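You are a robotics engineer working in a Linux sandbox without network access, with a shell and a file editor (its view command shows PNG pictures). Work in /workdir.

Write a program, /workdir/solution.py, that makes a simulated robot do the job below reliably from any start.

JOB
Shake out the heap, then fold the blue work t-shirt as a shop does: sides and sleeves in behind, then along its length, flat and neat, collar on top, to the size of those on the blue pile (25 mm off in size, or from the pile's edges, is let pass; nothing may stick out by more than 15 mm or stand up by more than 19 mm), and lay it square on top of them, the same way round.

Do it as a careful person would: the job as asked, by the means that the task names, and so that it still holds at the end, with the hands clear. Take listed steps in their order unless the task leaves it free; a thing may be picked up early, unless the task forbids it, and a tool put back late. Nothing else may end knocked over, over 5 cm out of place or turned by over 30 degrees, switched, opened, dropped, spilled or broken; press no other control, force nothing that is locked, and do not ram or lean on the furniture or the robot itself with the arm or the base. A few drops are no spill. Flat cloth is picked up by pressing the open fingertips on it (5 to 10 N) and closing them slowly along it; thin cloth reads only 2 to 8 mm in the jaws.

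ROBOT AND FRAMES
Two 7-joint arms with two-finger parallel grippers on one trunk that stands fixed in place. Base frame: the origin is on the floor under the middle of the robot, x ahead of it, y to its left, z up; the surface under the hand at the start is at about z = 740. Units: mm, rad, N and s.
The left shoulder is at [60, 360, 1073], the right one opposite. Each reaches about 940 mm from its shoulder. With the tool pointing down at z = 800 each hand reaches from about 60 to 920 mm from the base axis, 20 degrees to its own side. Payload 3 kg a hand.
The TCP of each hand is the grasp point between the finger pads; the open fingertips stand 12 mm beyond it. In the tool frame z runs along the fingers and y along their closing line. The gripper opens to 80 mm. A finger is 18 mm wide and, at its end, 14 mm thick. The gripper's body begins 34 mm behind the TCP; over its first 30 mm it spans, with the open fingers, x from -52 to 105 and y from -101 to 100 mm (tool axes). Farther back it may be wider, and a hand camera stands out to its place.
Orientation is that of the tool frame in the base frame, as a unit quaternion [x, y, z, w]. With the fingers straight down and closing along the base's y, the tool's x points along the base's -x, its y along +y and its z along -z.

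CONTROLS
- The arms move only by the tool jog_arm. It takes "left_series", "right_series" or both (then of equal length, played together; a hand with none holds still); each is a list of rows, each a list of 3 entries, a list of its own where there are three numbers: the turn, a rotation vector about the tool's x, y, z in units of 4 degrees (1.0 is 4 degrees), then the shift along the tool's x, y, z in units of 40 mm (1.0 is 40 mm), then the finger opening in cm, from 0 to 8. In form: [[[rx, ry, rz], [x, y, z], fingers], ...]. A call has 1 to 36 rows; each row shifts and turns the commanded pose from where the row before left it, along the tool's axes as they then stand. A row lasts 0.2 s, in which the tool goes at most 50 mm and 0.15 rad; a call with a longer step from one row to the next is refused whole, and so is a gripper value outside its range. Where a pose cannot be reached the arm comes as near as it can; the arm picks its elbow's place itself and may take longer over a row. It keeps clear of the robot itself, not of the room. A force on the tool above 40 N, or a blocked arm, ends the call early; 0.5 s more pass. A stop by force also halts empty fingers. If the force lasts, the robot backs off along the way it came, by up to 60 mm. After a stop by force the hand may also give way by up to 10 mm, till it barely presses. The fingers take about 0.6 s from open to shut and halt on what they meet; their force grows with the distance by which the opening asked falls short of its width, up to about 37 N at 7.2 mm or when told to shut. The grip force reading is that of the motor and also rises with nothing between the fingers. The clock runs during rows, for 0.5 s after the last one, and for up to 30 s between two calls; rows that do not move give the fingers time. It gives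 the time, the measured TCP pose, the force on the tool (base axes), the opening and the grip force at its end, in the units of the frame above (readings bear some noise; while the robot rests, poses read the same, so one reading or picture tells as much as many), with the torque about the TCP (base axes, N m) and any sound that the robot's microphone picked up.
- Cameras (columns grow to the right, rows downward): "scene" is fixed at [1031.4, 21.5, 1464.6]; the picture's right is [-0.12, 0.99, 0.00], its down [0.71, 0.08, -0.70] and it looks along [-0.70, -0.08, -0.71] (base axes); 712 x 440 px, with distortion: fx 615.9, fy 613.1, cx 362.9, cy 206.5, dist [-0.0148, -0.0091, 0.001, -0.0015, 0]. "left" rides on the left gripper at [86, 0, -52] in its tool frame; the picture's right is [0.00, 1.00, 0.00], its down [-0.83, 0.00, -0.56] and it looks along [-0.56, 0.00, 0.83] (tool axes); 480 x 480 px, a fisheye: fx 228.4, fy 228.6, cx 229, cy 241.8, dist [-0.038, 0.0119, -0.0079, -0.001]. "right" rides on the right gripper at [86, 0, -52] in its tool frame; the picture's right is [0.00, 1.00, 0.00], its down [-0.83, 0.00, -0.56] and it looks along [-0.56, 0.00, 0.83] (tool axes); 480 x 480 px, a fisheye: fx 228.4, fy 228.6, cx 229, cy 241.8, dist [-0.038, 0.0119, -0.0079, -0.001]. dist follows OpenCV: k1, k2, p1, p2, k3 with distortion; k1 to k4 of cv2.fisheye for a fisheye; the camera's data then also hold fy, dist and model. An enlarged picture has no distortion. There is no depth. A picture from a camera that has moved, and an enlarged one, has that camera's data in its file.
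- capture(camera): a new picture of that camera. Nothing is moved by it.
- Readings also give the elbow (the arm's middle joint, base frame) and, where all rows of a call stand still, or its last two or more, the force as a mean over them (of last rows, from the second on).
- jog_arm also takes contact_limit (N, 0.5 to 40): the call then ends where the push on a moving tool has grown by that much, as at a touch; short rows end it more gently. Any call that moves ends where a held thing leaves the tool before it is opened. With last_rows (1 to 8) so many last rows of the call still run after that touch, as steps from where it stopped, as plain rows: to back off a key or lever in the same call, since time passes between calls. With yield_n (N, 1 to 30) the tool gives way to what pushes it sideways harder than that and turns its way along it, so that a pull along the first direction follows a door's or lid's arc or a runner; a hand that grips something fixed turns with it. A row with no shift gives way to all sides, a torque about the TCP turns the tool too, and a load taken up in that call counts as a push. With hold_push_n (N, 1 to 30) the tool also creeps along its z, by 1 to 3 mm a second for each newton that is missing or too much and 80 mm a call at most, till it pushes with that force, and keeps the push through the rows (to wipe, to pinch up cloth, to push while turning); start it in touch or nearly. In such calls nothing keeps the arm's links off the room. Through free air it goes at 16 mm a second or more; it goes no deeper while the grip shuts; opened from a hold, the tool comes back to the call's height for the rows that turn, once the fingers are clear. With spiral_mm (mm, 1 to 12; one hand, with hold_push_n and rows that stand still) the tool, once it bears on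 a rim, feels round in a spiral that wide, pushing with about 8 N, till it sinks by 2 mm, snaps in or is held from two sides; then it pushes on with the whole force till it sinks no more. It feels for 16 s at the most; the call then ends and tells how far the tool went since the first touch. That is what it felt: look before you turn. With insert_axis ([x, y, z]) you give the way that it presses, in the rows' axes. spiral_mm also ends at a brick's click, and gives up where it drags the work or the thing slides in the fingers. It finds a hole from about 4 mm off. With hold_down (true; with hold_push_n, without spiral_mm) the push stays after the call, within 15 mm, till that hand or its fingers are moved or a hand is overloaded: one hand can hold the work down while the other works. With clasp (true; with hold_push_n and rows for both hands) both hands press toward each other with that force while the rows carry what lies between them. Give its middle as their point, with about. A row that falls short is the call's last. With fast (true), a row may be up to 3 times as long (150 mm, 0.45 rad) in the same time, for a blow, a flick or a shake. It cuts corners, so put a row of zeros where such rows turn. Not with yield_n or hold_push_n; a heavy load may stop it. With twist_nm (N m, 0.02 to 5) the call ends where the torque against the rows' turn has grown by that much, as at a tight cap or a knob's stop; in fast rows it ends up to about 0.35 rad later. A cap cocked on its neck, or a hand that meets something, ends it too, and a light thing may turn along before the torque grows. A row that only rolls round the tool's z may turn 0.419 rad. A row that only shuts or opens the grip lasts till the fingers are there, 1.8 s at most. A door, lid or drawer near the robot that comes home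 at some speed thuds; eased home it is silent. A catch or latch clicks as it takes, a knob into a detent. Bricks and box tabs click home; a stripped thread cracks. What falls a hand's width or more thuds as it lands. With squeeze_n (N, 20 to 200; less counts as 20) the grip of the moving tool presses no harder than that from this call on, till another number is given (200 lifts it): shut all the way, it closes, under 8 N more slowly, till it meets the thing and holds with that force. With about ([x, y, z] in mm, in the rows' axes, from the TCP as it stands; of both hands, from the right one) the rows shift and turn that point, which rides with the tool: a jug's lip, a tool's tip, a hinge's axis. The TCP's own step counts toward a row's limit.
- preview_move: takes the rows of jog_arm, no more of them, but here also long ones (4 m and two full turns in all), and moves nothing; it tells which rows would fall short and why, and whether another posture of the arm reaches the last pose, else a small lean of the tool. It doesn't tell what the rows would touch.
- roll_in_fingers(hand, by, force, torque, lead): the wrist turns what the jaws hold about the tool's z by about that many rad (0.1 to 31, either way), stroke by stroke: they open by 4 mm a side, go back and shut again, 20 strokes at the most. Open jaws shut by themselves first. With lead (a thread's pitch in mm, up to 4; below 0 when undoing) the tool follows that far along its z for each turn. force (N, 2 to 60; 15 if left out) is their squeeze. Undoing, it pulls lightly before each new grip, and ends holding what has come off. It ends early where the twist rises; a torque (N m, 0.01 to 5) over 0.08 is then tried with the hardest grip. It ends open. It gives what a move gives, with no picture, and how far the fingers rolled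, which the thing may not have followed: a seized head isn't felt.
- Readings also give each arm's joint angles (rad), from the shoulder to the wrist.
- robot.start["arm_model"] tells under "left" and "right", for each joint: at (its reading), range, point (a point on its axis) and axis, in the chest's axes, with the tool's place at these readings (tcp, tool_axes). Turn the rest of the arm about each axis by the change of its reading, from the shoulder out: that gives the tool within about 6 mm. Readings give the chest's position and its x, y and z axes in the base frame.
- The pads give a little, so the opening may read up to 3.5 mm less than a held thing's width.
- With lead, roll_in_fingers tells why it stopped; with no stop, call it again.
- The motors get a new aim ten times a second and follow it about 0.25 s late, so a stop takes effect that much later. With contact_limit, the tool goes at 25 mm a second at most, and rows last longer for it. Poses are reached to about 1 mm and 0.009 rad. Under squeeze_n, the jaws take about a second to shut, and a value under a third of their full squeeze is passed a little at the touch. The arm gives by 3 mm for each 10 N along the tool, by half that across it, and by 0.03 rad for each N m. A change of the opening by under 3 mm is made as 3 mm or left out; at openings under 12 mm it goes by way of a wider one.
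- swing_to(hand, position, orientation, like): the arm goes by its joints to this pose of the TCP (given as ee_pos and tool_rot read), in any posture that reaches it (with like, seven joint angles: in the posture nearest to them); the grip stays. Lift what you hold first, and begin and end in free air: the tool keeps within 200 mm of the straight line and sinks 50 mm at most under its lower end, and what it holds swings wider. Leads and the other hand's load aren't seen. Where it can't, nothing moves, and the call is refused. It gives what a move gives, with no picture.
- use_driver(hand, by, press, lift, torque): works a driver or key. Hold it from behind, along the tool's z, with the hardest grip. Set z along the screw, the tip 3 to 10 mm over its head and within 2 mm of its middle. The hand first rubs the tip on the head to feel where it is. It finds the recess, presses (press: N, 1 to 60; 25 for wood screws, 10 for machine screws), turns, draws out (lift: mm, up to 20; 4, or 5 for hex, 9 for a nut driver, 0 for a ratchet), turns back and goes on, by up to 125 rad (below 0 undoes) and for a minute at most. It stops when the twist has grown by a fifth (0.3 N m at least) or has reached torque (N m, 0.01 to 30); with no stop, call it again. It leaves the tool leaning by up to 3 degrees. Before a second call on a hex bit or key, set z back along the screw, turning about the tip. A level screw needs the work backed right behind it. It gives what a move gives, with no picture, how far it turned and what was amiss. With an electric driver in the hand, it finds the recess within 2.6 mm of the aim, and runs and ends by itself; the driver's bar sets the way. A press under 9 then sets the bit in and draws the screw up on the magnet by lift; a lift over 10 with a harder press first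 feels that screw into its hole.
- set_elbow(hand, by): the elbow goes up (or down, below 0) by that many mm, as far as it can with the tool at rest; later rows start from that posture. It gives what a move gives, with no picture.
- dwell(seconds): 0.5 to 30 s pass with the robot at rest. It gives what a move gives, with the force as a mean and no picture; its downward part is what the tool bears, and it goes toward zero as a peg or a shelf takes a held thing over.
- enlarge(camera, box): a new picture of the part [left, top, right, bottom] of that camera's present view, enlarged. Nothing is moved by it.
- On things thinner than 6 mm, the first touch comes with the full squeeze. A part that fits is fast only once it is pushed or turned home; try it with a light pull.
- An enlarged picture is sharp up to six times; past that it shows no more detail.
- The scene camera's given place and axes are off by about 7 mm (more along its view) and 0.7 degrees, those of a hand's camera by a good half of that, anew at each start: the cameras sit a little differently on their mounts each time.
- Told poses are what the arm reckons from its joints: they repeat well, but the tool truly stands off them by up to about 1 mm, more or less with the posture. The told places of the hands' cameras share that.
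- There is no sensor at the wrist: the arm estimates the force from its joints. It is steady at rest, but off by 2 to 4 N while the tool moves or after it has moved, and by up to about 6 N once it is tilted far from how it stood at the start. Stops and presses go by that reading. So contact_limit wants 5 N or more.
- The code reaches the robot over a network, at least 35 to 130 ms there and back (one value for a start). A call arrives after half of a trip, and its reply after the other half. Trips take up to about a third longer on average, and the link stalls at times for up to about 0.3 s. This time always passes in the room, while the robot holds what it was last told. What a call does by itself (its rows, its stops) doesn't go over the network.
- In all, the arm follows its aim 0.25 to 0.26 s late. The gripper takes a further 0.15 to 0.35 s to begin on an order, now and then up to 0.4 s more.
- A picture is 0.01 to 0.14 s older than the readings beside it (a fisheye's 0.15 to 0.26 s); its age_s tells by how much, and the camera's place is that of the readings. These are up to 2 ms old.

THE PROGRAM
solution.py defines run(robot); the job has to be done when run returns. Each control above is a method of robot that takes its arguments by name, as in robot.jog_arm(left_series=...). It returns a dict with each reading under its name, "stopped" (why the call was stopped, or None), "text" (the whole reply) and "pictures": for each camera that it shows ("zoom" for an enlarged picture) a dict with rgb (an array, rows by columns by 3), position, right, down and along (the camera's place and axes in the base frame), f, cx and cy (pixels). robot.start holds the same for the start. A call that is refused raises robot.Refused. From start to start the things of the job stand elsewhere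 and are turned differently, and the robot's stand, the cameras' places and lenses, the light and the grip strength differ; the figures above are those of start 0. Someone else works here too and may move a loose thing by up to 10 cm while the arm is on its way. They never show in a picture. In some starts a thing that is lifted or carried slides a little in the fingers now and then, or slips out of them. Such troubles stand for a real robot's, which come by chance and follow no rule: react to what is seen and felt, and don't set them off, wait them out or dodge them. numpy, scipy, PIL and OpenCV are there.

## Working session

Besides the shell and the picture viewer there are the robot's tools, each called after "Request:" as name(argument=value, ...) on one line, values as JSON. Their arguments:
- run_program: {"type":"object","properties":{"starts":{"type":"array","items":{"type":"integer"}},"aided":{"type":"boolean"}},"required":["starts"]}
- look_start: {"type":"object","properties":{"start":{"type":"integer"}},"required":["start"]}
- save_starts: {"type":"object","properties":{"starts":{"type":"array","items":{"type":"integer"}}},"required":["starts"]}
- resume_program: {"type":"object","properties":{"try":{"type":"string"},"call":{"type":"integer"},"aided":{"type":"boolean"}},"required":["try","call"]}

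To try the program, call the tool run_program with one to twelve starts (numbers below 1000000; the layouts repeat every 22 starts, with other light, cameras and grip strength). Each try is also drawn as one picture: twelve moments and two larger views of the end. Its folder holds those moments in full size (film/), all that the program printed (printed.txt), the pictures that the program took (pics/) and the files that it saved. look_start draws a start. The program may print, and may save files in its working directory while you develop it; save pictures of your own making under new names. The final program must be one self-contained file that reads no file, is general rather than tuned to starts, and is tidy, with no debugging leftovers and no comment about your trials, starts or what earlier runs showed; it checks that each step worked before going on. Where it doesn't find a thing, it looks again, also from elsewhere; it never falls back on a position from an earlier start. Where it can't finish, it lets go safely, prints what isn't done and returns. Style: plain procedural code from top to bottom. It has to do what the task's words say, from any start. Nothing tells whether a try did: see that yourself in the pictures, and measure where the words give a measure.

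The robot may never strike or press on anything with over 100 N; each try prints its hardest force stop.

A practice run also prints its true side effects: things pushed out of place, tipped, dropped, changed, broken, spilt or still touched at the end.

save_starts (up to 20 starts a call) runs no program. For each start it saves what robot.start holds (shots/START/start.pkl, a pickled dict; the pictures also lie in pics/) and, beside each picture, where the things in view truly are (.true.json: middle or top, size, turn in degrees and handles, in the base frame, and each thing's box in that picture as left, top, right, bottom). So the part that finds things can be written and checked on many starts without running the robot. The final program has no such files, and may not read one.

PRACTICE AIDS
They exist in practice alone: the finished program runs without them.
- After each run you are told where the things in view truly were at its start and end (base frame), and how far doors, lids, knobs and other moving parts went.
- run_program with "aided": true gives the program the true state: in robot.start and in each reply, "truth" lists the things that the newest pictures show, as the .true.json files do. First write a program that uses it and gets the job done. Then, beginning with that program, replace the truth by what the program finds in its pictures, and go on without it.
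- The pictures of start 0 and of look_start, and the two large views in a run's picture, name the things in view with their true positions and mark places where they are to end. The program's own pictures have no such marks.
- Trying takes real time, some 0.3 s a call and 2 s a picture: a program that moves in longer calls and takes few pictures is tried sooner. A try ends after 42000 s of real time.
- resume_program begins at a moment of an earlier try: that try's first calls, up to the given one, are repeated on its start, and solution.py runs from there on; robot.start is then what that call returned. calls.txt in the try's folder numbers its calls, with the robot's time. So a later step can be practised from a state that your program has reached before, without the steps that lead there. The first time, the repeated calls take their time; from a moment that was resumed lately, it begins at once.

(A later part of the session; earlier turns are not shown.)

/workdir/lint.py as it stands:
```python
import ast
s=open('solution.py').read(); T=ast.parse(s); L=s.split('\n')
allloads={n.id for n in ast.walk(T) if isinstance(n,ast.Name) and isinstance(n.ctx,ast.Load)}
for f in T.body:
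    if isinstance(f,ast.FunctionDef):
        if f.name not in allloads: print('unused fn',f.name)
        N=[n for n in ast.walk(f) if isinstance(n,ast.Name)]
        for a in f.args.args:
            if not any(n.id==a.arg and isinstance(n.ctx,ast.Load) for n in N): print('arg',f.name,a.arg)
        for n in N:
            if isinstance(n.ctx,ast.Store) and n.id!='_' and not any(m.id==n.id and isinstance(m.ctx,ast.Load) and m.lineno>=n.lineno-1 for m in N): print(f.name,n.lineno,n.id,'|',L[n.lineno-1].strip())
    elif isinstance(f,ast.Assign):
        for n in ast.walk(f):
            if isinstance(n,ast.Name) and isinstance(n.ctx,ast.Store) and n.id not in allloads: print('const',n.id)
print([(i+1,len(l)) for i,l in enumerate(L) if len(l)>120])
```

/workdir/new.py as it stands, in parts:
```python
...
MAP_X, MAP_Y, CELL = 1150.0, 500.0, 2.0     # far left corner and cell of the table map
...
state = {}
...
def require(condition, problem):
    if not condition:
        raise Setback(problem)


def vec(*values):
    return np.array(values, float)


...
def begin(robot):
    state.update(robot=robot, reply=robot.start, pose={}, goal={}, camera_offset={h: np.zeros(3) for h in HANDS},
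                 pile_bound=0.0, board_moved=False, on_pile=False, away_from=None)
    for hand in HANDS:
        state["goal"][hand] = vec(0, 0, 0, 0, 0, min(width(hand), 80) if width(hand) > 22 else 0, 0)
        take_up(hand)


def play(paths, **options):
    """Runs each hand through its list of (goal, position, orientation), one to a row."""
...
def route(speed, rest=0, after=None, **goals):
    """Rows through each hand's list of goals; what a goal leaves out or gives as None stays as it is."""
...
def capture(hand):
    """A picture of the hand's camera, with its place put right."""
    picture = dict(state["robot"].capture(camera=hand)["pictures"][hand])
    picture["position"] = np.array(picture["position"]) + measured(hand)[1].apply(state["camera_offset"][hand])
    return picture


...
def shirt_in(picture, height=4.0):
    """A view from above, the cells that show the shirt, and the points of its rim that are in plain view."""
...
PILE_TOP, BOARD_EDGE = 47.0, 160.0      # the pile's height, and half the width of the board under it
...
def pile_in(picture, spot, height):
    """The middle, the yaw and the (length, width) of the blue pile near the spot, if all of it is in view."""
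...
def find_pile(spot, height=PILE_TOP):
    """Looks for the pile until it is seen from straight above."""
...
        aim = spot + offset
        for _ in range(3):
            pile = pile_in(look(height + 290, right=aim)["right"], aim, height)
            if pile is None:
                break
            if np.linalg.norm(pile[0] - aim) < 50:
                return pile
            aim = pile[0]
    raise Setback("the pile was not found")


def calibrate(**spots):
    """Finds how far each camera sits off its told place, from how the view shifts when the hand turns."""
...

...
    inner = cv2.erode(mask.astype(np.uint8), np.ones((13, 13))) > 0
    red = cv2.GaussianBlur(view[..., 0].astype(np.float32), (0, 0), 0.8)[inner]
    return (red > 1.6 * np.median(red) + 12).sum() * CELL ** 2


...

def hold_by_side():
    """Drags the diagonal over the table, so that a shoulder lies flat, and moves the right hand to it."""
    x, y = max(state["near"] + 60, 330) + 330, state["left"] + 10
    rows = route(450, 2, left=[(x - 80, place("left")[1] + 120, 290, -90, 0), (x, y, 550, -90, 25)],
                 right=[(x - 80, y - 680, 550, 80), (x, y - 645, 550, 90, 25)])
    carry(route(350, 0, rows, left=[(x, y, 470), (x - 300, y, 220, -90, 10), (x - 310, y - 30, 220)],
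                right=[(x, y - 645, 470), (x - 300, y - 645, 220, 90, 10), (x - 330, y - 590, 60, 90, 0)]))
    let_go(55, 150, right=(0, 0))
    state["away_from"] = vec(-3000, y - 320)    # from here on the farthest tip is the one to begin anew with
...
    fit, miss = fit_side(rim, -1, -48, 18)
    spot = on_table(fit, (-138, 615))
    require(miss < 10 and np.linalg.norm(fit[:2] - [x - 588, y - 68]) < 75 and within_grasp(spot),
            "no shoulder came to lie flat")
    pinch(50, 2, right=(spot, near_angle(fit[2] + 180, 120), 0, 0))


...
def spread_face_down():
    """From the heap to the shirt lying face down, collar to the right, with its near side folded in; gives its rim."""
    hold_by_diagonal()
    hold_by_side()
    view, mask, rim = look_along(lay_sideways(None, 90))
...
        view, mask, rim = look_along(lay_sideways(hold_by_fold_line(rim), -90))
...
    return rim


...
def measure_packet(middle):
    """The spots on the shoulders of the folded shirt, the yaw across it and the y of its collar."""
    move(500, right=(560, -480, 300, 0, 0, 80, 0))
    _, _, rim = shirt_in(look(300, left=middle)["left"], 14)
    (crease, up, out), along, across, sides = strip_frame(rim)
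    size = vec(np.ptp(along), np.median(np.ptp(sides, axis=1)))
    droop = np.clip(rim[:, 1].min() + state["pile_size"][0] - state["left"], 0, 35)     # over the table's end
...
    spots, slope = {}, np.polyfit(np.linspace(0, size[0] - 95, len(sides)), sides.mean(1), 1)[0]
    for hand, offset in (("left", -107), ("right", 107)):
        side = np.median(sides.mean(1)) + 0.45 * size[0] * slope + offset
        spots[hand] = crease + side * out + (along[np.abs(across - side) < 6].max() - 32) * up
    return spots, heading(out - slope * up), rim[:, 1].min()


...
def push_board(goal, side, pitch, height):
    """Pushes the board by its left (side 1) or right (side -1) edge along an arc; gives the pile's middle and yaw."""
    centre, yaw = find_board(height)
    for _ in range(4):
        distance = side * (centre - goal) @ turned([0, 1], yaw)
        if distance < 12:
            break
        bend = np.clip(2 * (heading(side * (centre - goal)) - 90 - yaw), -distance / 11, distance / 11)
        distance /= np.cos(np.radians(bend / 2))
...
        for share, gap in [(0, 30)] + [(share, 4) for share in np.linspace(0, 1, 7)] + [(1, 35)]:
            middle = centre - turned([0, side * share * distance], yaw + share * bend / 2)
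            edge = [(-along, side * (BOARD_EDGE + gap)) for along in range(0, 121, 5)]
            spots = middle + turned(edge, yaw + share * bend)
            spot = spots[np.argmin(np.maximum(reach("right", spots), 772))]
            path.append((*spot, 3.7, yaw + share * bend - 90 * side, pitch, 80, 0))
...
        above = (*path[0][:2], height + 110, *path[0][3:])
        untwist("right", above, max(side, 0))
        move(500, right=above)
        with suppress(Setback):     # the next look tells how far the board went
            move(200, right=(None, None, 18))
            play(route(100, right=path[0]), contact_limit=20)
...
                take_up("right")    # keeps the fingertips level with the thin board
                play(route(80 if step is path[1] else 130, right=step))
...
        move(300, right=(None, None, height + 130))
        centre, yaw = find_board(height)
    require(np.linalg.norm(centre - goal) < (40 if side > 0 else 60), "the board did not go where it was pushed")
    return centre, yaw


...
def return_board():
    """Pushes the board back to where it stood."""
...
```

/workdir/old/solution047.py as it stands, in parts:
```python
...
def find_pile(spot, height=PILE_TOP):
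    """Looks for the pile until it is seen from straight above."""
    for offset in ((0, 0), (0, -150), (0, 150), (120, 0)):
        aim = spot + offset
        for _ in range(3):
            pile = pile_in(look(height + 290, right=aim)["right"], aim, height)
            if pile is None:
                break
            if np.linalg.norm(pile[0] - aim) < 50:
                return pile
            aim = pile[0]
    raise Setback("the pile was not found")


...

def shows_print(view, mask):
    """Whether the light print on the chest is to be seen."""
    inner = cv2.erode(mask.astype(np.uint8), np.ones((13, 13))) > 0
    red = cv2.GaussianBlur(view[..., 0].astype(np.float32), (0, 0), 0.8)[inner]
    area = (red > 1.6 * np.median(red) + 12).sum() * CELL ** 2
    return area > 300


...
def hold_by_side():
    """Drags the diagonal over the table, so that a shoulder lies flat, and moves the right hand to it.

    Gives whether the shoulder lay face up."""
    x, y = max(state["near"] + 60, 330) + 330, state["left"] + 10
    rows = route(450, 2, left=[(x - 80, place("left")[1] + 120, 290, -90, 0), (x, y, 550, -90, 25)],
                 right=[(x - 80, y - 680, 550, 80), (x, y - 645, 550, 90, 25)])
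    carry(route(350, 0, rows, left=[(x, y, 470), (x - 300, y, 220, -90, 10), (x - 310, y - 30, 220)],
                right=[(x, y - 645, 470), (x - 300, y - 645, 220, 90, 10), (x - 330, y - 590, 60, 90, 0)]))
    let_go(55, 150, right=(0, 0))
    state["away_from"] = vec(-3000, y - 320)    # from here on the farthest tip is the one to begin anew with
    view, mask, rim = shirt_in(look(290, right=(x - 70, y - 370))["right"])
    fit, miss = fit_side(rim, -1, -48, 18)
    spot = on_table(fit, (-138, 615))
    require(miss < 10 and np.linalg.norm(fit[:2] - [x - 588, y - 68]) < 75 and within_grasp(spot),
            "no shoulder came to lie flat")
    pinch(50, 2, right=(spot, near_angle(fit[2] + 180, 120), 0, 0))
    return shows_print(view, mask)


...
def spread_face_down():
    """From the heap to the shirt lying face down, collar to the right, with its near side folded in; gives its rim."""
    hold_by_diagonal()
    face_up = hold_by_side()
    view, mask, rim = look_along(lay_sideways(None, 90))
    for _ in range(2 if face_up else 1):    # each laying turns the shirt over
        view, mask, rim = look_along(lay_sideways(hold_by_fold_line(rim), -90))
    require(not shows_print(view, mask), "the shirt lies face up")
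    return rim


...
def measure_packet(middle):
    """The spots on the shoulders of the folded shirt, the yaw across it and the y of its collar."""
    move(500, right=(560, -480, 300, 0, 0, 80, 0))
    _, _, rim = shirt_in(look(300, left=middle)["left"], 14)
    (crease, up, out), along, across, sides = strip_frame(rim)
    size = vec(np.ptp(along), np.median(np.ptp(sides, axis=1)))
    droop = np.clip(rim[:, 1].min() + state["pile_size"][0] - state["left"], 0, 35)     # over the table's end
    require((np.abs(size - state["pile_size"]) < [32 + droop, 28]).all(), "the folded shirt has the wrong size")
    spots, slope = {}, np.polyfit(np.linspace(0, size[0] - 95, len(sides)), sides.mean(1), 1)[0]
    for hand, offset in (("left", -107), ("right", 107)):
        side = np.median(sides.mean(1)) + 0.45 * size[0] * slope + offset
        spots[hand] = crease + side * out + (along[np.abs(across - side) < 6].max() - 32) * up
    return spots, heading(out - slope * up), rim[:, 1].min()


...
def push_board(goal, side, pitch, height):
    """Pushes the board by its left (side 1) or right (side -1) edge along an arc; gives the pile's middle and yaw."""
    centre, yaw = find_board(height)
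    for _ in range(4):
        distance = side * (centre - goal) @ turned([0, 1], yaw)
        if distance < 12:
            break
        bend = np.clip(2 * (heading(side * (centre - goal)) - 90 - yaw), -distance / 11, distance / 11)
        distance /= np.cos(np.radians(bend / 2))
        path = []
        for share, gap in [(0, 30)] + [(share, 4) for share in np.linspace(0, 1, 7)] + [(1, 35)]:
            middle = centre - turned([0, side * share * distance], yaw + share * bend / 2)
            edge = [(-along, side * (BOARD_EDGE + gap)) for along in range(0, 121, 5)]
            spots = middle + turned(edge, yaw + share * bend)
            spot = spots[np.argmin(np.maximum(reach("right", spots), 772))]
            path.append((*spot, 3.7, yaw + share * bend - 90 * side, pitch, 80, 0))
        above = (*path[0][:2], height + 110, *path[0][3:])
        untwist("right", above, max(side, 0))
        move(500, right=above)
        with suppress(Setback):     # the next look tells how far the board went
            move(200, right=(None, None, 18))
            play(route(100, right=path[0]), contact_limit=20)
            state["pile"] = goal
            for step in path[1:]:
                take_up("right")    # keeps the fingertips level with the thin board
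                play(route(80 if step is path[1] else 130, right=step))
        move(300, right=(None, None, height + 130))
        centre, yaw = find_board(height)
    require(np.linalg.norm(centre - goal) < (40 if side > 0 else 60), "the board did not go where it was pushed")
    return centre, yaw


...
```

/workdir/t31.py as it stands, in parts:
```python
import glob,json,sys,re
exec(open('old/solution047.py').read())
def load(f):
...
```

```bash
cd /workdir && python3 - <<'E'
s=open('old/solution047.py').read()
def rep(a,b):
    global s
    assert s.count(a)==1,a
    s=s.replace(a,b)
rep('for offset in ((0, 0), (0, -150), (0, 150), (120, 0)):','for offset in ((0, 0), (0, -150), (0, 150), (120, 0), (-80, 280), (0, -280)):')
rep('''def shows_print(view, mask):
    """Whether the light print on the chest is to be seen."""''','''def print_area(view, mask):
    """How much of the light print on the chest is to be seen, in square mm."""''')
rep('''    area = (red > 1.6 * np.median(red) + 12).sum() * CELL ** 2
    return area > 300
''','''    return (red > 1.6 * np.median(red) + 12).sum() * CELL ** 2
''')
rep('''so that a shoulder lies flat, and moves the right hand to it.

    Gives whether the shoulder lay face up."""''','''so that a shoulder lies flat, and moves the right hand to it."""''')
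rep('''    view, mask, rim = shirt_in(look(290, right=(x - 70, y - 370))["right"])''','''    _, _, rim = shirt_in(look(290, right=(x - 70, y - 370))["right"])''')
rep('''    return shows_print(view, mask)
''','')
rep('''    face_up = hold_by_side()
''','''    hold_by_side()
''')
rep('''    for _ in range(2 if face_up else 1):    # each laying turns the shirt over''','''    for _ in range(1 if print_area(view, mask) > 750 else 2):   # each laying turns the shirt over''')
rep('require(not shows_print(view, mask), "the shirt lies face up")','require(print_area(view, mask) < 300, "the shirt lies face up")')
rep('''    require((np.abs(size - state["pile_size"]) < [32 + droop, 28]).all(), "the folded shirt has the wrong size")''',
'''    wanted = state["pile_size"] + [12, 0]       # the fingers will gather some of the length
    require((np.abs(size - wanted) < [42 + droop, 28]).all(), "the folded shirt has the wrong size")''')
rep('''            path.append((*spot, 3.7, yaw + share * bend - 90 * side, pitch, 80, 0))
''','''            path.append((*spot, 3.7, yaw + share * bend - 90 * side, pitch, 80, 0))
            middles.append(middle)
''')
rep('''        path = []
        for share, gap''','''        path, middles = [], []
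        for share, gap''')
rep('''            state["pile"] = goal
            for step in path[1:]:
''','''            for step, middle in zip(path[1:], middles[1:]):
''')
rep('''                play(route(80 if step is path[1] else 130, right=step))
''','''                play(route(80 if step is path[1] else 130, right=step))
                state["pile"] = middle
''')
open('new.py','w').write(s)
E
cat > t32.py <<'E'
import json
exec(open('new.py').read())
def load(n):
    f=f'runs/047_start88/pics/{n}_right.json'
    p=json.load(open(f)); p['rgb']=cv2.imread(f[:-5]+'.png')[...,::-1].copy(); p['position']=np.array(p['position']); return p
p0=load('000'); A=lambda p:np.array([p['right'],p['down'],p['along']]).T
C=Rotation.from_quat([0,1,0,0]).as_matrix().T@A(p0)
rot=lambda p:Rotation.from_matrix(A(p)@C.T)
Q=iter([load('005'),load('009')]); cur={}
def look(*a,**k): cur['p']=next(Q); return {'right':cur['p']}
measured=lambda h:(None,rot(cur['p']))
state.update(camera_offset={'right':np.zeros(3)},pile_bound=0)
calibrate(right=pile_in(load('003'),(450,-720),PILE_TOP)[0]); o=state['camera_offset']['right']; print(o)
state['pile_bound']=-163
for n in ('110','128'):
    p=load(n); p['position']=p['position']+rot(p).apply(o); print(pile_in(p,p['position'][:2],PILE_TOP))
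E
python3 t32.py; python3 -c "
import pickle;s=pickle.load(open('shots/0/start.pkl','rb'));m=s['arm_model']['right'];print([j['range'] for j in (m['joints'] if 'joints' in m else [v for v in m.values() if isinstance(v,dict)])])"; grep -n "force stop\|stopped" -r runs/047_start88/printed.txt; sed -n 1,182p runs/047_start88/calls.txt | awk '{printf "%s:%.1f%s ", $1, $2-p, substr($4,1,1); p=$2}'
```

```text
[-5.1179045  -1.00867842  0.        ]
(array([ 615.98214263, -714.4480367 ]), 7.300674210863555, array([347.97586391, 277.96843265]))
(array([ 532.1244966 , -425.45036979]), 27.97062896935534, array([349.91686172, 278.03156347]))
[]
1:2.2j 2:0.0c 3:0.1c 4:2.2j 5:0.1c 6:0.0c 7:2.2j 8:0.0c 9:0.1c 10:1.2j 11:0.0c 12:2.6j 13:2.5j 14:0.1c 15:1.7j 16:0.1c 17:1.6j 18:9.3j 19:5.5j 20:4.1j 21:0.0c 22:1.8j 23:4.2j 24:5.0j 25:2.0j 26:1.1j 27:2.3j 28:0.1c 29:3.0j 30:8.9j 31:2.4j 32:0.9j 33:0.8j 34:0.7j 35:6.8j 36:1.8j 37:1.9j 38:3.1j 39:0.1c 40:0.1c 41:2.6j 42:9.0j 43:8.3j 44:0.9j 45:1.8j 46:1.9j 47:3.1j 48:0.1c 49:0.0c 50:2.5j 51:8.7j 52:8.2j 53:0.8j 54:1.7j 55:2.0j 56:3.5s 57:2.9j 58:0.1c 59:0.1c 60:2.4j 61:8.0j 62:2.9j 63:1.8j 64:2.1j 65:2.2j 66:0.0c 67:0.1c 68:2.4s 69:3.3j 70:7.8j 71:2.7j 72:0.1c 73:0.9j 74:0.1c 75:1.0j 76:0.1c 77:2.2j 78:0.0c 79:2.6j 80:6.1j 81:2.2j 82:1.6j 83:2.0j 84:1.4j 85:0.0c 86:2.0j 87:2.7s 88:1.9j 89:0.1c 90:1.2j 91:0.0c 92:2.4j 93:1.5j 94:1.2j 95:1.3j 96:1.4j 97:0.9j 98:1.0j 99:1.0j 100:1.0j 101:0.9j 102:1.0j 103:1.2j 104:2.5j 105:0.2c 106:1.5j 107:0.1c 108:1.1j 109:0.1c 110:1.3j 111:0.1c 112:1.4j 113:0.0c 114:1.2j 115:0.1c 116:1.3j 117:0.1c 118:2.3j 119:5.0s 120:1.1j 121:0.1c 122:1.4j 123:2.8j 124:3.8j 125:1.5j 126:6.0j 127:5.1j 128:7.0j 129:1.5j 130:2.1j 131:1.9j 132:0.1c 133:1.2j 134:0.0c 135:1.4j 136:0.1c 137:1.3j 138:0.1c 139:1.1j 140:0.1c 141:1.4j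 142:0.0c 143:2.2j 144:7.9j 145:7.7j 146:7.8j 147:6.5j 148:0.8j 149:1.6j 150:0.0c 151:1.2j 152:0.0c 153:1.4j 154:0.1c 155:1.3j 156:0.1c 157:1.2j 158:0.0c 159:1.4j 160:0.0c 161:2.5j 162:7.9j 163:7.7j 164:7.8j 165:7.7j 166:0.8j 167:1.6j 168:0.0c 169:1.2j 170:0.1c 171:1.3j 172:0.1c 173:1.4j 174:0.0c 175:1.2j 176:0.0c 177:1.4j 178:0.1c 179:2.3j 180:0.1c 181:1.2j 182:0.0c 
```

```bash
cd /workdir && cat > tail49.py <<'E'


def run(robot):
    jog = robot.jog_arm
    class R:
        def __getattr__(self, k): return getattr(robot, k)
        def jog_arm(self, **k):
            r = jog(**k)
            print(round(r["time"], 1), r["right_ee_pos"], r["right_force"], r["right_joint angles"], r["stopped"], [l for l in r["text"].split("\n") if "reach" in l])
            if r["stopped"]:
                robot.capture(camera="right"); robot.capture(camera="scene")
            return r
    begin(R())
    state.update(pile=vec(532.1245, -425.4504), pile_yaw=27.97063, home=vec(615.98214, -714.44804), pile_size=vec(349, 278), near=395, left=240, pile_bound=-163, on_pile=True, board_moved=True)
    state["camera_offset"]["right"][:2] = -5.1179045, -1.00867842
    state["goal"]["right"][4] = -12
    with suppress(Setback):
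        return_board()
E
cat new.py tail49.py > solution.py && python3 -c "import solution"
```

```text
(no output)
```

Request:
resume_program(try="047_start88", call=178, aided=true)

```text
start 88: the program ran to its end; ended at 384 s after 19 calls; force stops 0; side effects: none; picture: runs/049_start88/film.png
truly, at the start (base frame, mm): blue work t-shirt middle [649.0, -9.0, 784.0], its own corners (two of the hem, then the upper outer ends) [[631.0, 84.0, 744.0], [669.0, -18.0, 742.0], [513.0, 58.0, 752.0], [702.0, 65.0, 741.0]], the middle of its top edge [628.0, -123.0, 744.0], 12% lying open
truly, at the end (base frame, mm): blue work t-shirt middle [621.0, -741.0, 798.0], its own corners (two of the hem, then the upper outer ends) [[762.0, -671.0, 799.0], [739.0, -786.0, 799.0], [649.0, -739.0, 792.0], [660.0, -774.0, 801.0]], the middle of its top edge [785.0, -714.0, 789.0], 28% lying open; folded blue t-shirt middle [631.0, -726.0, 777.0], turned -84.0 degrees; folded blue t-shirt middle [645.0, -714.0, 757.0], turned -86.0 degrees; shirt board middle [637.0, -721.0, 744.0], turned -85.0 degrees
364.2 [606.0, -426.4, 1109.0] [-1.2, 1.1, 1.8] [0.457, 0.133, -0.604, 1.794, 0.045, 1.445, -0.162] None []
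365.5 [604.8, -425.1, 1108.9] [0.7, -0.1, 1.4] [0.461, 0.129, -0.602, 1.799, 0.042, 1.445, -0.157] None []
369.4 [449.0, -261.2, 928.9] [0.2, 0.0, 1.1] [0.297, -0.199, -0.021, 2.724, -0.279, 0.595, 1.585] None []
370.8 [449.1, -261.4, 770.3] [-0.4, -0.4, 1.5] [0.384, 0.333, -0.187, 2.655, -0.656, 0.145, 1.937] None []
371.9 [449.0, -261.9, 755.3] [-0.4, -0.7, 1.9] [0.457, 0.391, -0.253, 2.644, -0.62, 0.094, 1.922] None []
372.9 [459.4, -283.7, 755.9] [-3.2, 5.7, 1.2] [0.463, 0.4, -0.288, 2.646, -0.471, 0.075, 1.752] None []
374.1 [493.5, -324.3, 755.5] [-3.0, 5.7, 0.6] [0.325, 0.433, -0.248, 2.566, -0.421, 0.119, 1.665] None []
375.1 [523.4, -365.5, 755.7] [-2.7, 6.6, 0.9] [0.192, 0.464, -0.204, 2.484, -0.358, 0.162, 1.592] None []
376.1 [547.8, -409.5, 755.9] [-0.8, 3.7, 0.7] [0.093, 0.501, -0.187, 2.405, -0.309, 0.197, 1.536] None []
377.0 [572.8, -453.3, 755.8] [-2.0, 6.5, 0.0] [-0.009, 0.546, -0.161, 2.306, -0.251, 0.25, 1.477] None []
378.0 [590.9, -502.5, 756.3] [-2.0, 4.7, 0.8] [-0.093, 0.592, -0.155, 2.204, -0.202, 0.309, 1.428] None []
378.9 [607.7, -551.1, 756.5] [0.1, 4.4, 0.8] [-0.188, 0.641, -0.133, 2.098, -0.201, 0.36, 1.41] None []
379.9 [607.6, -521.9, 755.0] [-0.5, -0.6, 0.6] [-0.124, 0.628, -0.148, 2.129, -0.197, 0.34, 1.482] None []
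381.3 [606.5, -520.9, 948.7] [0.0, 0.1, 0.1] [-0.098, 0.201, -0.162, 2.168, -0.176, 0.73, 1.41] None []
383.4 [674.1, -705.5, 1109.0] [0.1, 0.5, 0.6] [-0.449, 0.66, -0.056, 0.986, -0.072, 1.644, -0.496] None []
```

```bash
cd /workdir && cp new.py solution.py
```

```text
(no output)
```

```bash
cd /workdir && python3 judge.py 047 89,469,-788,-96 90,574,-750,-90 93,461,-677,-90 101,467,-713,-85 102,468,-669,-84 105,469,-740,-95 106,472,-775,-95 108,519,-692,-79 && python3 - <<'E'
t=open('tail49.py').read()
t=t.replace('''            return r
''','''            if r["right_ee_pos"][2] < 760:
                low.append(1)
                if len(low) in (2, 7):
                    r = dict(r, stopped="injected"); print("INJECTED STOP")
            return r
''').replace("    jog = robot.jog_arm\n","    jog, low = robot.jog_arm, []\n").replace(', r["right_joint angles"]','')
open('solution.py','w').write(open('new.py').read()+t)
E
python3 -c "import solution"
```

```text
89 size [339. 270.] pile [343. 274.] turn 3.2 edges-vs-bare [10. -8.  4. -2.] standup 8.0 thick 18.0 print shift [ 8. 10.]
90 size [332. 277.] pile [343. 272.] turn 1.9 edges-vs-bare [ 4. -6. -4.  2.] standup 12.0 thick 18.0 print shift [ 2. 12.]
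93 size [340. 286.] pile [348. 278.] turn -0.5 edges-vs-bare [12.  0. -8.  2.] standup 8.0 thick 22.0 print shift [5. 9.]
101 size [349. 285.] pile [350. 279.] turn 0.2 edges-vs-bare [ 6.  2.  2. 12.] standup 10.0 thick 18.0 print shift [ 6. 10.]
102 size [335. 279.] pile [342. 273.] turn 0.9 edges-vs-bare [  2.   0. -14.   8.] standup 10.0 thick 18.0 print shift [-8. 17.]
105 size [340. 283.] pile [346. 276.] turn 1.0 edges-vs-bare [10. -6. -4. -4.] standup 6.0 thick 20.0 print shift [ 4. 10.]
106 size [336. 279.] pile [343. 273.] turn -0.8 edges-vs-bare [ 6. -4. -6.  6.] standup 10.0 thick 18.0 print shift [ 2. 12.]
108 size [337. 274.] pile [342. 271.] turn -0.1 edges-vs-bare [ 2. -4. -6.  0.] standup 12.0 thick 18.0 print shift [-3. 23.]
```

Request:
resume_program(try="047_start88", call=178, aided=true)

```text
start 88: the program ran to its end; ended at 411 s after 41 calls; force stops 0; side effects: none; picture: runs/050_start88/film.png
truly, at the start (base frame, mm): blue work t-shirt middle [649.0, -9.0, 784.0], its own corners (two of the hem, then the upper outer ends) [[631.0, 84.0, 744.0], [669.0, -18.0, 742.0], [513.0, 58.0, 752.0], [702.0, 65.0, 741.0]], the middle of its top edge [628.0, -123.0, 744.0], 12% lying open
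truly, at the end (base frame, mm): blue work t-shirt middle [643.0, -731.0, 798.0], its own corners (two of the hem, then the upper outer ends) [[777.0, -648.0, 800.0], [764.0, -764.0, 799.0], [671.0, -727.0, 792.0], [684.0, -761.0, 801.0]], the middle of its top edge [804.0, -689.0, 789.0], 28% lying open; folded blue t-shirt middle [651.0, -716.0, 777.0], turned -78.0 degrees; folded blue t-shirt middle [664.0, -702.0, 757.0], turned -81.0 degrees; shirt board middle [657.0, -710.0, 744.0], turned -79.0 degrees
364.2 [606.0, -426.4, 1109.0] [-1.2, 1.1, 1.8] None []
365.5 [604.8, -425.1, 1108.9] [0.7, -0.1, 1.4] None []
369.4 [449.0, -261.2, 928.9] [0.2, 0.0, 1.1] None []
370.8 [449.1, -261.4, 770.3] [-0.4, -0.4, 1.5] None []
371.9 [449.0, -261.9, 755.3] [-0.4, -0.7, 1.9] None []
372.9 [459.4, -283.7, 755.9] [-3.2, 5.7, 1.2] None []
INJECTED STOP
374.2 [460.2, -284.6, 948.3] [0.0, 0.3, -0.3] None []
376.2 [610.6, -429.8, 1110.4] [0.3, -1.2, 1.1] None []
380.1 [452.8, -277.9, 928.3] [0.1, 0.2, 1.5] None []
381.5 [453.1, -276.1, 769.8] [-0.1, 0.5, 2.0] None []
382.7 [453.7, -276.8, 756.2] [-1.4, -0.6, 1.8] None []
383.6 [464.7, -298.0, 754.7] [-3.9, 6.9, 0.5] None []
384.6 [497.6, -336.5, 756.6] [-3.2, 4.7, 0.8] None []
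385.5 [525.3, -373.9, 755.4] [-3.4, 5.9, 1.7] None []
386.5 [551.8, -414.2, 756.1] [-2.2, 4.4, 1.3] None []
INJECTED STOP
387.8 [551.2, -415.8, 948.7] [-0.2, -0.3, 0.2] None []
389.8 [658.4, -526.5, 1109.2] [0.2, 0.4, 0.7] None []
391.1 [686.6, -586.0, 1109.4] [-0.1, -1.0, 0.6] None []
395.3 [549.2, -409.0, 929.6] [-0.3, 1.1, 0.7] None []
396.7 [548.4, -408.7, 769.8] [-0.1, 0.0, 1.9] None []
397.8 [549.1, -408.6, 755.2] [-0.4, 0.6, 1.6] None []
398.8 [557.2, -431.1, 756.0] [-2.4, 6.5, 2.3] None []
399.5 [570.3, -450.3, 755.3] [-2.4, 5.7, 0.7] None []
400.3 [580.0, -467.5, 755.7] [-2.5, 6.1, 0.9] None []
401.0 [591.5, -485.6, 756.5] [-3.5, 4.3, -0.3] None []
401.9 [600.0, -505.6, 755.2] [-2.5, 7.4, 0.2] None []
402.7 [610.6, -522.6, 755.4] [-2.1, 5.7, 0.1] None []
403.5 [617.9, -542.8, 756.5] [-1.5, 6.5, 0.2] None []
404.4 [613.9, -514.0, 755.6] [-0.8, -1.3, 0.7] None []
406.5 [613.5, -512.0, 949.1] [-1.0, 0.4, -0.4] None []
411.3 [689.8, -689.6, 1108.6] [-0.2, 1.8, 1.5] None []
```

```bash
cd /workdir && cp new.py solution.py && python3 lint.py
```

```text
find_pile 436 aim | aim = pile[0]
unused fn run
[]
```

View /workdir/m.png

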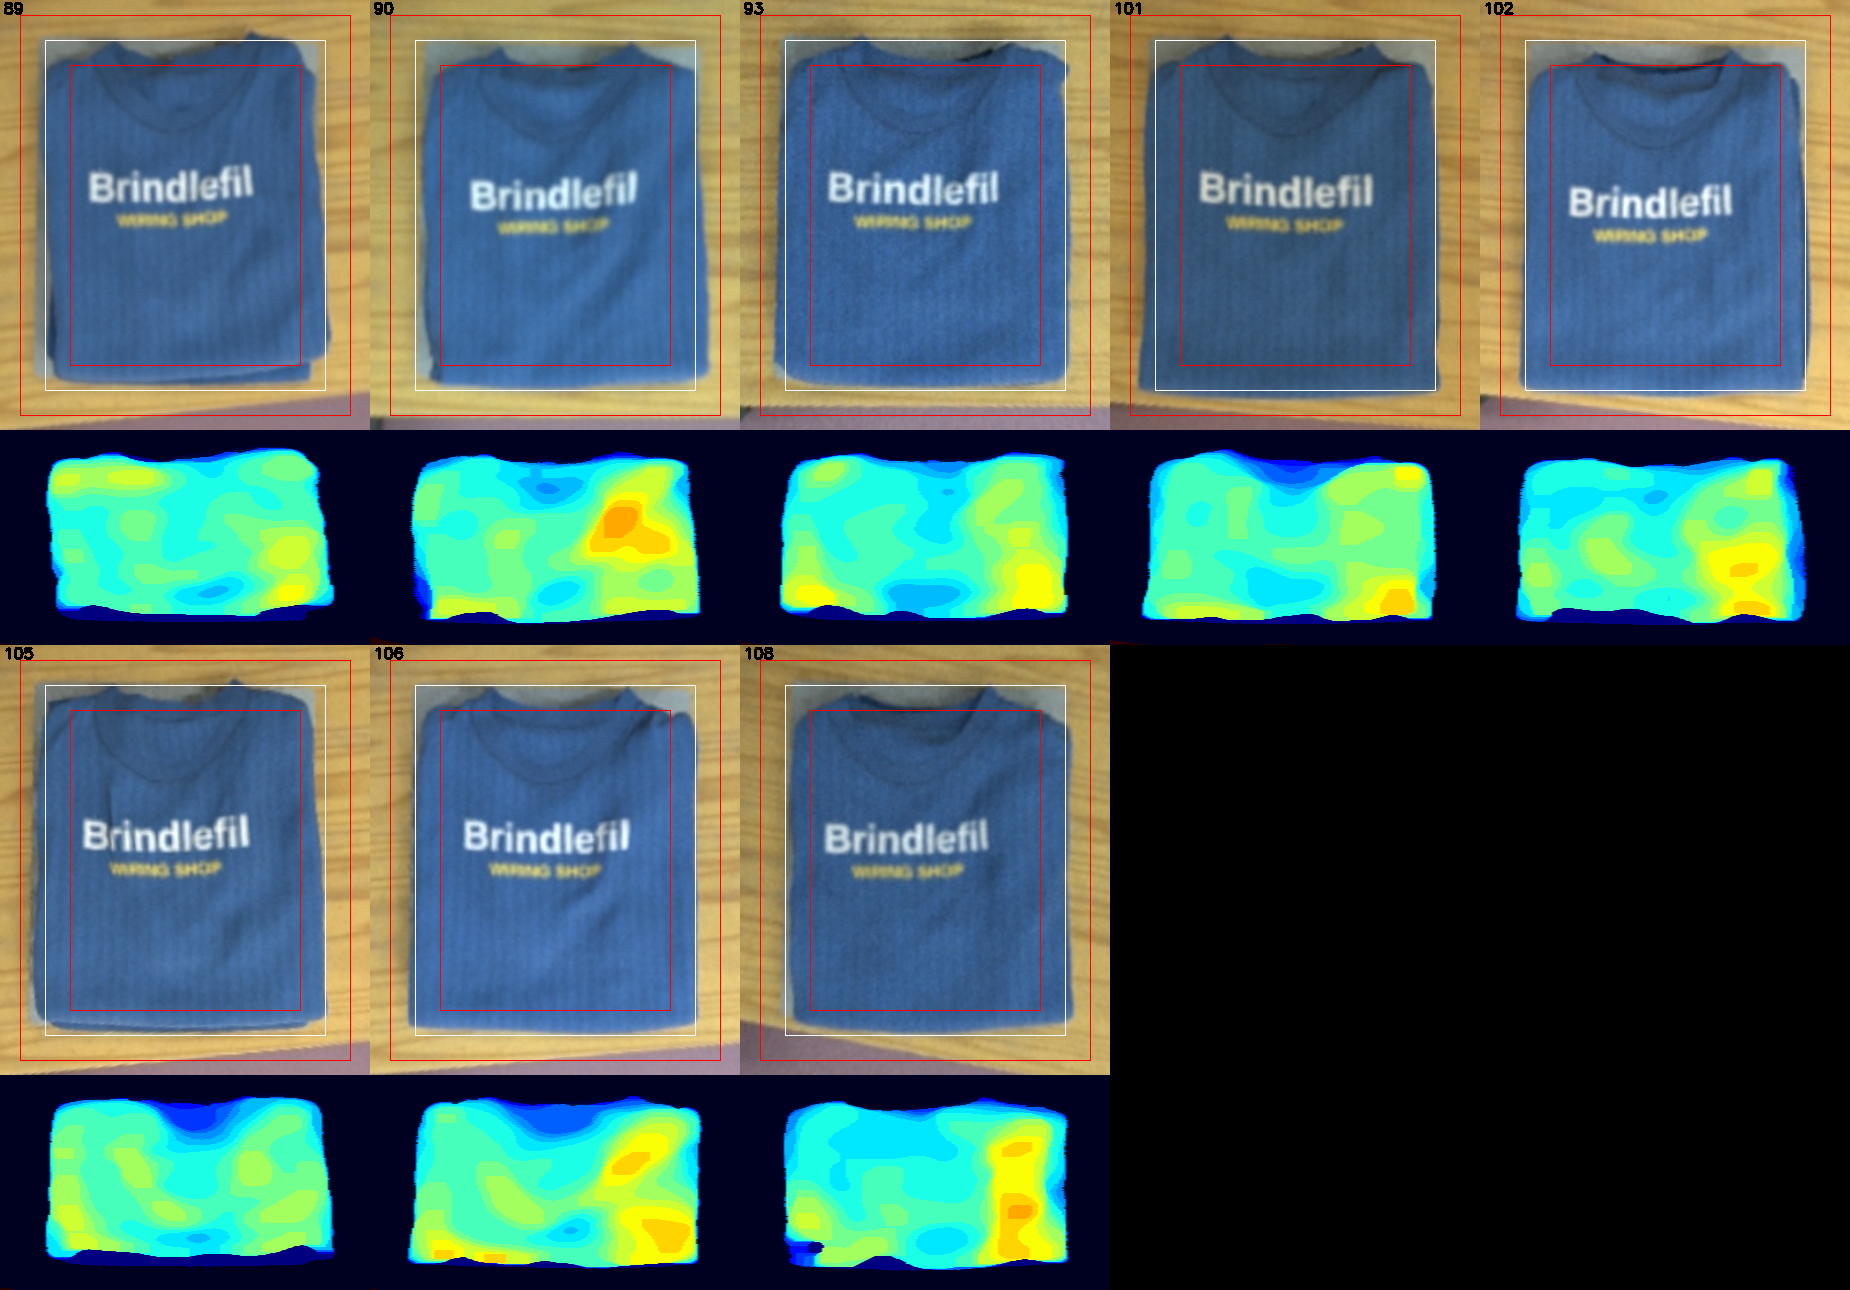

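```bash
cd /workdir && cmp new.py solution.py && cp solution.py old/solution051.py && diff old/solution047.py solution.py; python3 -m pyflakes solution.py 2>/dev/null; grep -n "shows_print\|face_up" solution.py; awk 'length>120' solution.py | wc -l
```

```text
428c428
<     for offset in ((0, 0), (0, -150), (0, 150), (120, 0)):
---
>     for offset in ((0, 0), (0, -150), (0, 150), (120, 0), (-80, 280), (0, -280)):
550,551c550,551
< def shows_print(view, mask):
<     """Whether the light print on the chest is to be seen."""
---
> def print_area(view, mask):
>     """How much of the light print on the chest is to be seen, in square mm."""
554,555c554
<     area = (red > 1.6 * np.median(red) + 12).sum() * CELL ** 2
<     return area > 300
---
>     return (red > 1.6 * np.median(red) + 12).sum() * CELL ** 2
623,625c622
<     """Drags the diagonal over the table, so that a shoulder lies flat, and moves the right hand to it.
< 
<     Gives whether the shoulder lay face up."""
---
>     """Drags the diagonal over the table, so that a shoulder lies flat, and moves the right hand to it."""
633c630
<     view, mask, rim = shirt_in(look(290, right=(x - 70, y - 370))["right"])
---
>     _, _, rim = shirt_in(look(290, right=(x - 70, y - 370))["right"])
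639d635
<     return shows_print(view, mask)
697c693
<     face_up = hold_by_side()
---
>     hold_by_side()
699c695
<     for _ in range(2 if face_up else 1):    # each laying turns the shirt over
---
>     for _ in range(1 if print_area(view, mask) > 750 else 2):   # each laying turns the shirt over
701c697
<     require(not shows_print(view, mask), "the shirt lies face up")
---
>     require(print_area(view, mask) < 300, "the shirt lies face up")
811c807,808
<     require((np.abs(size - state["pile_size"]) < [32 + droop, 28]).all(), "the folded shirt has the wrong size")
---
>     wanted = state["pile_size"] + [12, 0]       # the fingers will gather some of the length
>     require((np.abs(size - wanted) < [42 + droop, 28]).all(), "the folded shirt has the wrong size")
868c865
<         path = []
---
>         path, middles = [], []
874a872
>             middles.append(middle)
881,882c879
<             state["pile"] = goal
<             for step in path[1:]:
---
>             for step, middle in zip(path[1:], middles[1:]):
884a882
>                 state["pile"] = middle
0
```

Request:
run_program(starts=[110,113,114,116,118,119,120,123,125,129])

```text
start 110: the program ran to its end; ended at 394 s after 198 calls; force stops 0; side effects: none; picture: runs/051_start110/film.png
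truly, at the start (base frame, mm): blue work t-shirt middle [649.0, -9.0, 784.0], its own corners (two of the hem, then the upper outer ends) [[631.0, 84.0, 744.0], [669.0, -19.0, 742.0], [513.0, 58.0, 752.0], [702.0, 65.0, 741.0]], the middle of its top edge [628.0, -123.0, 744.0], 12% lying open
truly, at the end (base frame, mm): blue work t-shirt middle [617.0, -730.0, 799.0], its own corners (two of the hem, then the upper outer ends) [[762.0, -667.0, 793.0], [738.0, -801.0, 801.0], [662.0, -739.0, 792.0], [650.0, -790.0, 810.0]], the middle of its top edge [787.0, -705.0, 789.0], 26% lying open; folded blue t-shirt middle [634.0, -724.0, 777.0], turned -82.0 degrees; folded blue t-shirt middle [648.0, -710.0, 757.0], turned -85.0 degrees; shirt board middle [639.0, -719.0, 744.0], turned -83.0 degrees

start 113: the program ran to its end; ended at 404 s after 200 calls; force stops 0; side effects: none; picture: runs/051_start113/film.png
truly, at the start (base frame, mm): blue work t-shirt middle [585.0, 31.0, 784.0], its own corners (two of the hem, then the upper outer ends) [[567.0, 124.0, 744.0], [605.0, 22.0, 742.0], [449.0, 98.0, 752.0], [638.0, 105.0, 741.0]], the middle of its top edge [564.0, -83.0, 744.0], 12% lying open
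truly, at the end (base frame, mm): blue work t-shirt middle [496.0, -737.0, 797.0], its own corners (two of the hem, then the upper outer ends) [[656.0, -701.0, 795.0], [618.0, -843.0, 797.0], [519.0, -685.0, 794.0], [523.0, -775.0, 797.0]], the middle of its top edge [668.0, -758.0, 791.0], 28% lying open; folded blue t-shirt middle [506.0, -738.0, 777.0], turned -94.0 degrees; folded blue t-shirt middle [522.0, -740.0, 757.0], turned -97.0 degrees; shirt board middle [513.0, -734.0, 744.0], turned -96.0 degrees

start 114: the program ran to its end; ended at 421 s after 209 calls; force stops 0; side effects: none; picture: runs/051_start114/film.png
truly, at the start (base frame, mm): blue work t-shirt middle [607.0, -131.0, 784.0], its own corners (two of the hem, then the upper outer ends) [[598.0, -37.0, 744.0], [627.0, -142.0, 742.0], [478.0, -53.0, 752.0], [667.0, -62.0, 741.0]], the middle of its top edge [577.0, -243.0, 744.0], 12% lying open
truly, at the end (base frame, mm): blue work t-shirt middle [543.0, -872.0, 798.0], its own corners (two of the hem, then the upper outer ends) [[692.0, -841.0, 794.0], [625.0, -978.0, 797.0], [603.0, -840.0, 793.0], [535.0, -911.0, 799.0]], the middle of its top edge [713.0, -897.0, 793.0], 27% lying open; folded blue t-shirt middle [549.0, -877.0, 777.0], turned -97.0 degrees; folded blue t-shirt middle [569.0, -876.0, 757.0], turned -98.0 degrees; shirt board middle [559.0, -870.0, 744.0], turned -97.0 degrees

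start 116: the program ran to its end; ended at 394 s after 201 calls; force stops 0; side effects: none; picture: runs/051_start116/film.png
truly, at the start (base frame, mm): blue work t-shirt middle [607.0, -18.0, 784.0], its own corners (two of the hem, then the upper outer ends) [[615.0, 77.0, 744.0], [624.0, -32.0, 742.0], [494.0, 84.0, 752.0], [678.0, 39.0, 741.0]], the middle of its top edge [556.0, -121.0, 744.0], 12% lying open
truly, at the end (base frame, mm): blue work t-shirt middle [543.0, -799.0, 798.0], its own corners (two of the hem, then the upper outer ends) [[688.0, -759.0, 792.0], [689.0, -853.0, 798.0], [575.0, -744.0, 800.0], [584.0, -846.0, 806.0]], the middle of its top edge [713.0, -789.0, 789.0], 27% lying open; folded blue t-shirt middle [561.0, -797.0, 777.0], turned -88.0 degrees; folded blue t-shirt middle [578.0, -790.0, 757.0], turned -90.0 degrees; shirt board middle [567.0, -793.0, 744.0], turned -89.0 degrees

start 118: the program ran to its end; ended at 401 s after 202 calls; force stops 0; side effects: none; picture: runs/051_start118/film.png
truly, at the start (base frame, mm): blue work t-shirt middle [673.0, 89.0, 784.0], its own corners (two of the hem, then the upper outer ends) [[627.0, 173.0, 744.0], [695.0, 87.0, 742.0], [523.0, 111.0, 752.0], [701.0, 176.0, 741.0]], the middle of its top edge [689.0, -25.0, 744.0], 12% lying open
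truly, at the end (base frame, mm): blue work t-shirt middle [614.0, -629.0, 798.0], its own corners (two of the hem, then the upper outer ends) [[764.0, -593.0, 793.0], [719.0, -733.0, 797.0], [595.0, -635.0, 792.0], [645.0, -691.0, 804.0]], the middle of its top edge [782.0, -664.0, 789.0], 28% lying open; folded blue t-shirt middle [624.0, -629.0, 777.0], turned -99.0 degrees; folded blue t-shirt middle [640.0, -629.0, 757.0], turned -101.0 degrees; shirt board middle [631.0, -626.0, 744.0], turned -100.0 degrees

start 119: the program ran to its end; ended at 392 s after 199 calls; force stops 0; side effects: none; picture: runs/051_start119/film.png
truly, at the start (base frame, mm): blue work t-shirt middle [555.0, 3.0, 784.0], its own corners (two of the hem, then the upper outer ends) [[566.0, 97.0, 744.0], [571.0, -12.0, 742.0], [445.0, 108.0, 752.0], [628.0, 57.0, 741.0]], the middle of its top edge [501.0, -99.0, 744.0], 12% lying open
truly, at the end (base frame, mm): blue work t-shirt middle [546.0, -751.0, 797.0], its own corners (two of the hem, then the upper outer ends) [[693.0, -714.0, 794.0], [668.0, -819.0, 798.0], [598.0, -705.0, 796.0], [570.0, -794.0, 802.0]], the middle of its top edge [715.0, -739.0, 791.0], 28% lying open; folded blue t-shirt middle [559.0, -746.0, 777.0], turned -89.0 degrees; folded blue t-shirt middle [576.0, -741.0, 757.0], turned -91.0 degrees; shirt board middle [565.0, -741.0, 744.0], turned -90.0 degrees

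start 120: the program ran to its end; ended at 365 s after 199 calls; force stops 0; side effects: none; picture: runs/051_start120/film.png
truly, at the start (base frame, mm): blue work t-shirt middle [624.0, 22.0, 784.0], its own corners (two of the hem, then the upper outer ends) [[612.0, 117.0, 744.0], [644.0, 12.0, 742.0], [493.0, 97.0, 752.0], [682.0, 93.0, 741.0]], the middle of its top edge [597.0, -90.0, 744.0], 12% lying open
truly, at the end (base frame, mm): blue work t-shirt middle [564.0, -761.0, 797.0], its own corners (two of the hem, then the upper outer ends) [[723.0, -728.0, 800.0], [691.0, -799.0, 796.0], [617.0, -710.0, 797.0], [594.0, -816.0, 802.0]], the middle of its top edge [736.0, -765.0, 791.0], 27% lying open; folded blue t-shirt middle [580.0, -763.0, 777.0], turned -89.0 degrees; folded blue t-shirt middle [598.0, -758.0, 757.0], turned -91.0 degrees; shirt board middle [587.0, -759.0, 744.0], turned -90.0 degrees

start 123: the program ran to its end; ended at 410 s after 214 calls; force stops 0; side effects: none; picture: runs/051_start123/film.png
truly, at the start (base frame, mm): blue work t-shirt middle [493.0, 9.0, 784.0], its own corners (two of the hem, then the upper outer ends) [[479.0, 103.0, 744.0], [513.0, -1.0, 742.0], [360.0, 81.0, 752.0], [549.0, 81.0, 741.0]], the middle of its top edge [468.0, -104.0, 744.0], 12% lying open
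truly, at the end (base frame, mm): blue work t-shirt middle [455.0, -714.0, 798.0], its own corners (two of the hem, then the upper outer ends) [[599.0, -626.0, 794.0], [591.0, -785.0, 800.0], [485.0, -653.0, 795.0], [495.0, -759.0, 803.0]], the middle of its top edge [626.0, -697.0, 790.0], 28% lying open; folded blue t-shirt middle [480.0, -713.0, 777.0], turned -81.0 degrees; folded blue t-shirt middle [493.0, -697.0, 757.0], turned -84.0 degrees; shirt board middle [485.0, -708.0, 744.0], turned -82.0 degrees

start 125: the program ran to its end; ended at 437 s after 220 calls; force stops 0; side effects: none; picture: runs/051_start125/film.png
truly, at the start (base frame, mm): blue work t-shirt middle [579.0, -17.0, 784.0], its own corners (two of the hem, then the upper outer ends) [[566.0, 77.0, 744.0], [599.0, -27.0, 742.0], [447.0, 57.0, 752.0], [636.0, 54.0, 741.0]], the middle of its top edge [552.0, -130.0, 744.0], 12% lying open
truly, at the end (base frame, mm): blue work t-shirt middle [509.0, -858.0, 798.0], its own corners (two of the hem, then the upper outer ends) [[666.0, -814.0, 795.0], [620.0, -959.0, 800.0], [552.0, -833.0, 792.0], [535.0, -913.0, 801.0]], the middle of its top edge [682.0, -878.0, 789.0], 28% lying open; folded blue t-shirt middle [518.0, -855.0, 777.0], turned -92.0 degrees; folded blue t-shirt middle [534.0, -854.0, 757.0], turned -94.0 degrees; shirt board middle [524.0, -851.0, 744.0], turned -93.0 degrees

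start 129: the program ran to its end; ended at 407 s after 202 calls; force stops 0; side effects: none; picture: runs/051_start129/film.png
truly, at the start (base frame, mm): blue work t-shirt middle [543.0, -6.0, 784.0], its own corners (two of the hem, then the upper outer ends) [[504.0, 81.0, 744.0], [565.0, -9.0, 742.0], [396.0, 27.0, 752.0], [578.0, 80.0, 741.0]], the middle of its top edge [551.0, -121.0, 744.0], 12% lying open
truly, at the end (base frame, mm): blue work t-shirt middle [447.0, -844.0, 798.0], its own corners (two of the hem, then the upper outer ends) [[598.0, -795.0, 790.0], [570.0, -914.0, 800.0], [502.0, -807.0, 794.0], [478.0, -893.0, 800.0]], the middle of its top edge [623.0, -859.0, 789.0], 28% lying open; folded blue t-shirt middle [471.0, -847.0, 777.0], turned -93.0 degrees; folded blue t-shirt middle [488.0, -848.0, 757.0], turned -95.0 degrees; shirt board middle [478.0, -844.0, 744.0], turned -94.0 degrees
```

```bash
cd /workdir && python3 judge.py 051 110,634,-724,-82 113,506,-738,-94 114,549,-877,-97 116,561,-797,-88 118,624,-629,-99 119,559,-746,-89 120,580,-763,-89 123,480,-713,-81 125,518,-855,-92 129,471,-847,-93; cmp solution.py runs/051_start110/solution.py && echo same; grep -n "open(\|imwrite\|truth\|pickle" solution.py
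```

```text
110 size [334. 269.] pile [339. 269.] turn -2.1 edges-vs-bare [ 4.  6. -8.  6.] standup 10.0 thick 20.0 print shift [-1. 19.]
113 size [343. 285.] pile [350. 279.] turn 0.6 edges-vs-bare [10. -2. -2.  8.] standup 12.0 thick 18.0 print shift [4. 4.]
114 size [342. 275.] pile [347. 276.] turn -2.0 edges-vs-bare [ 8. -2. -2. 10.] standup 8.0 thick 20.0 print shift [ 8. 18.]
116 size [335. 278.] pile [346. 274.] turn 2.3 edges-vs-bare [  4.  -6. -10.  -2.] standup 4.0 thick 20.0 print shift [-3.  6.]
118 size [344. 279.] pile [345. 274.] turn -1.0 edges-vs-bare [10.  6.  6. 10.] standup 10.0 thick 20.0 print shift [10. 12.]
119 size [333. 283.] pile [344. 273.] turn 1.4 edges-vs-bare [ 8. -8. -6.  0.] standup 8.0 thick 20.0 print shift [-1. 12.]
120 size [336. 281.] pile [345. 274.] turn -1.8 edges-vs-bare [ 4.  0. -4. 12.] standup 10.0 thick 16.0 print shift [-2. 13.]
123 size [347. 276.] pile [347. 277.] turn -1.9 edges-vs-bare [ -6.   6. -10.  10.] standup 12.0 thick 18.0 print shift [-6. 17.]
125 size [348. 294.] pile [350. 279.] turn -3.6 edges-vs-bare [ 8. -8.  8. 16.] standup 16.0 thick 18.0 print shift [15. 22.]
129 size [340. 273.] pile [339. 270.] turn -2.0 edges-vs-bare [-8.  4. -6. 14.] standup 8.0 thick 20.0 print shift [ 2. 19.]
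same
```

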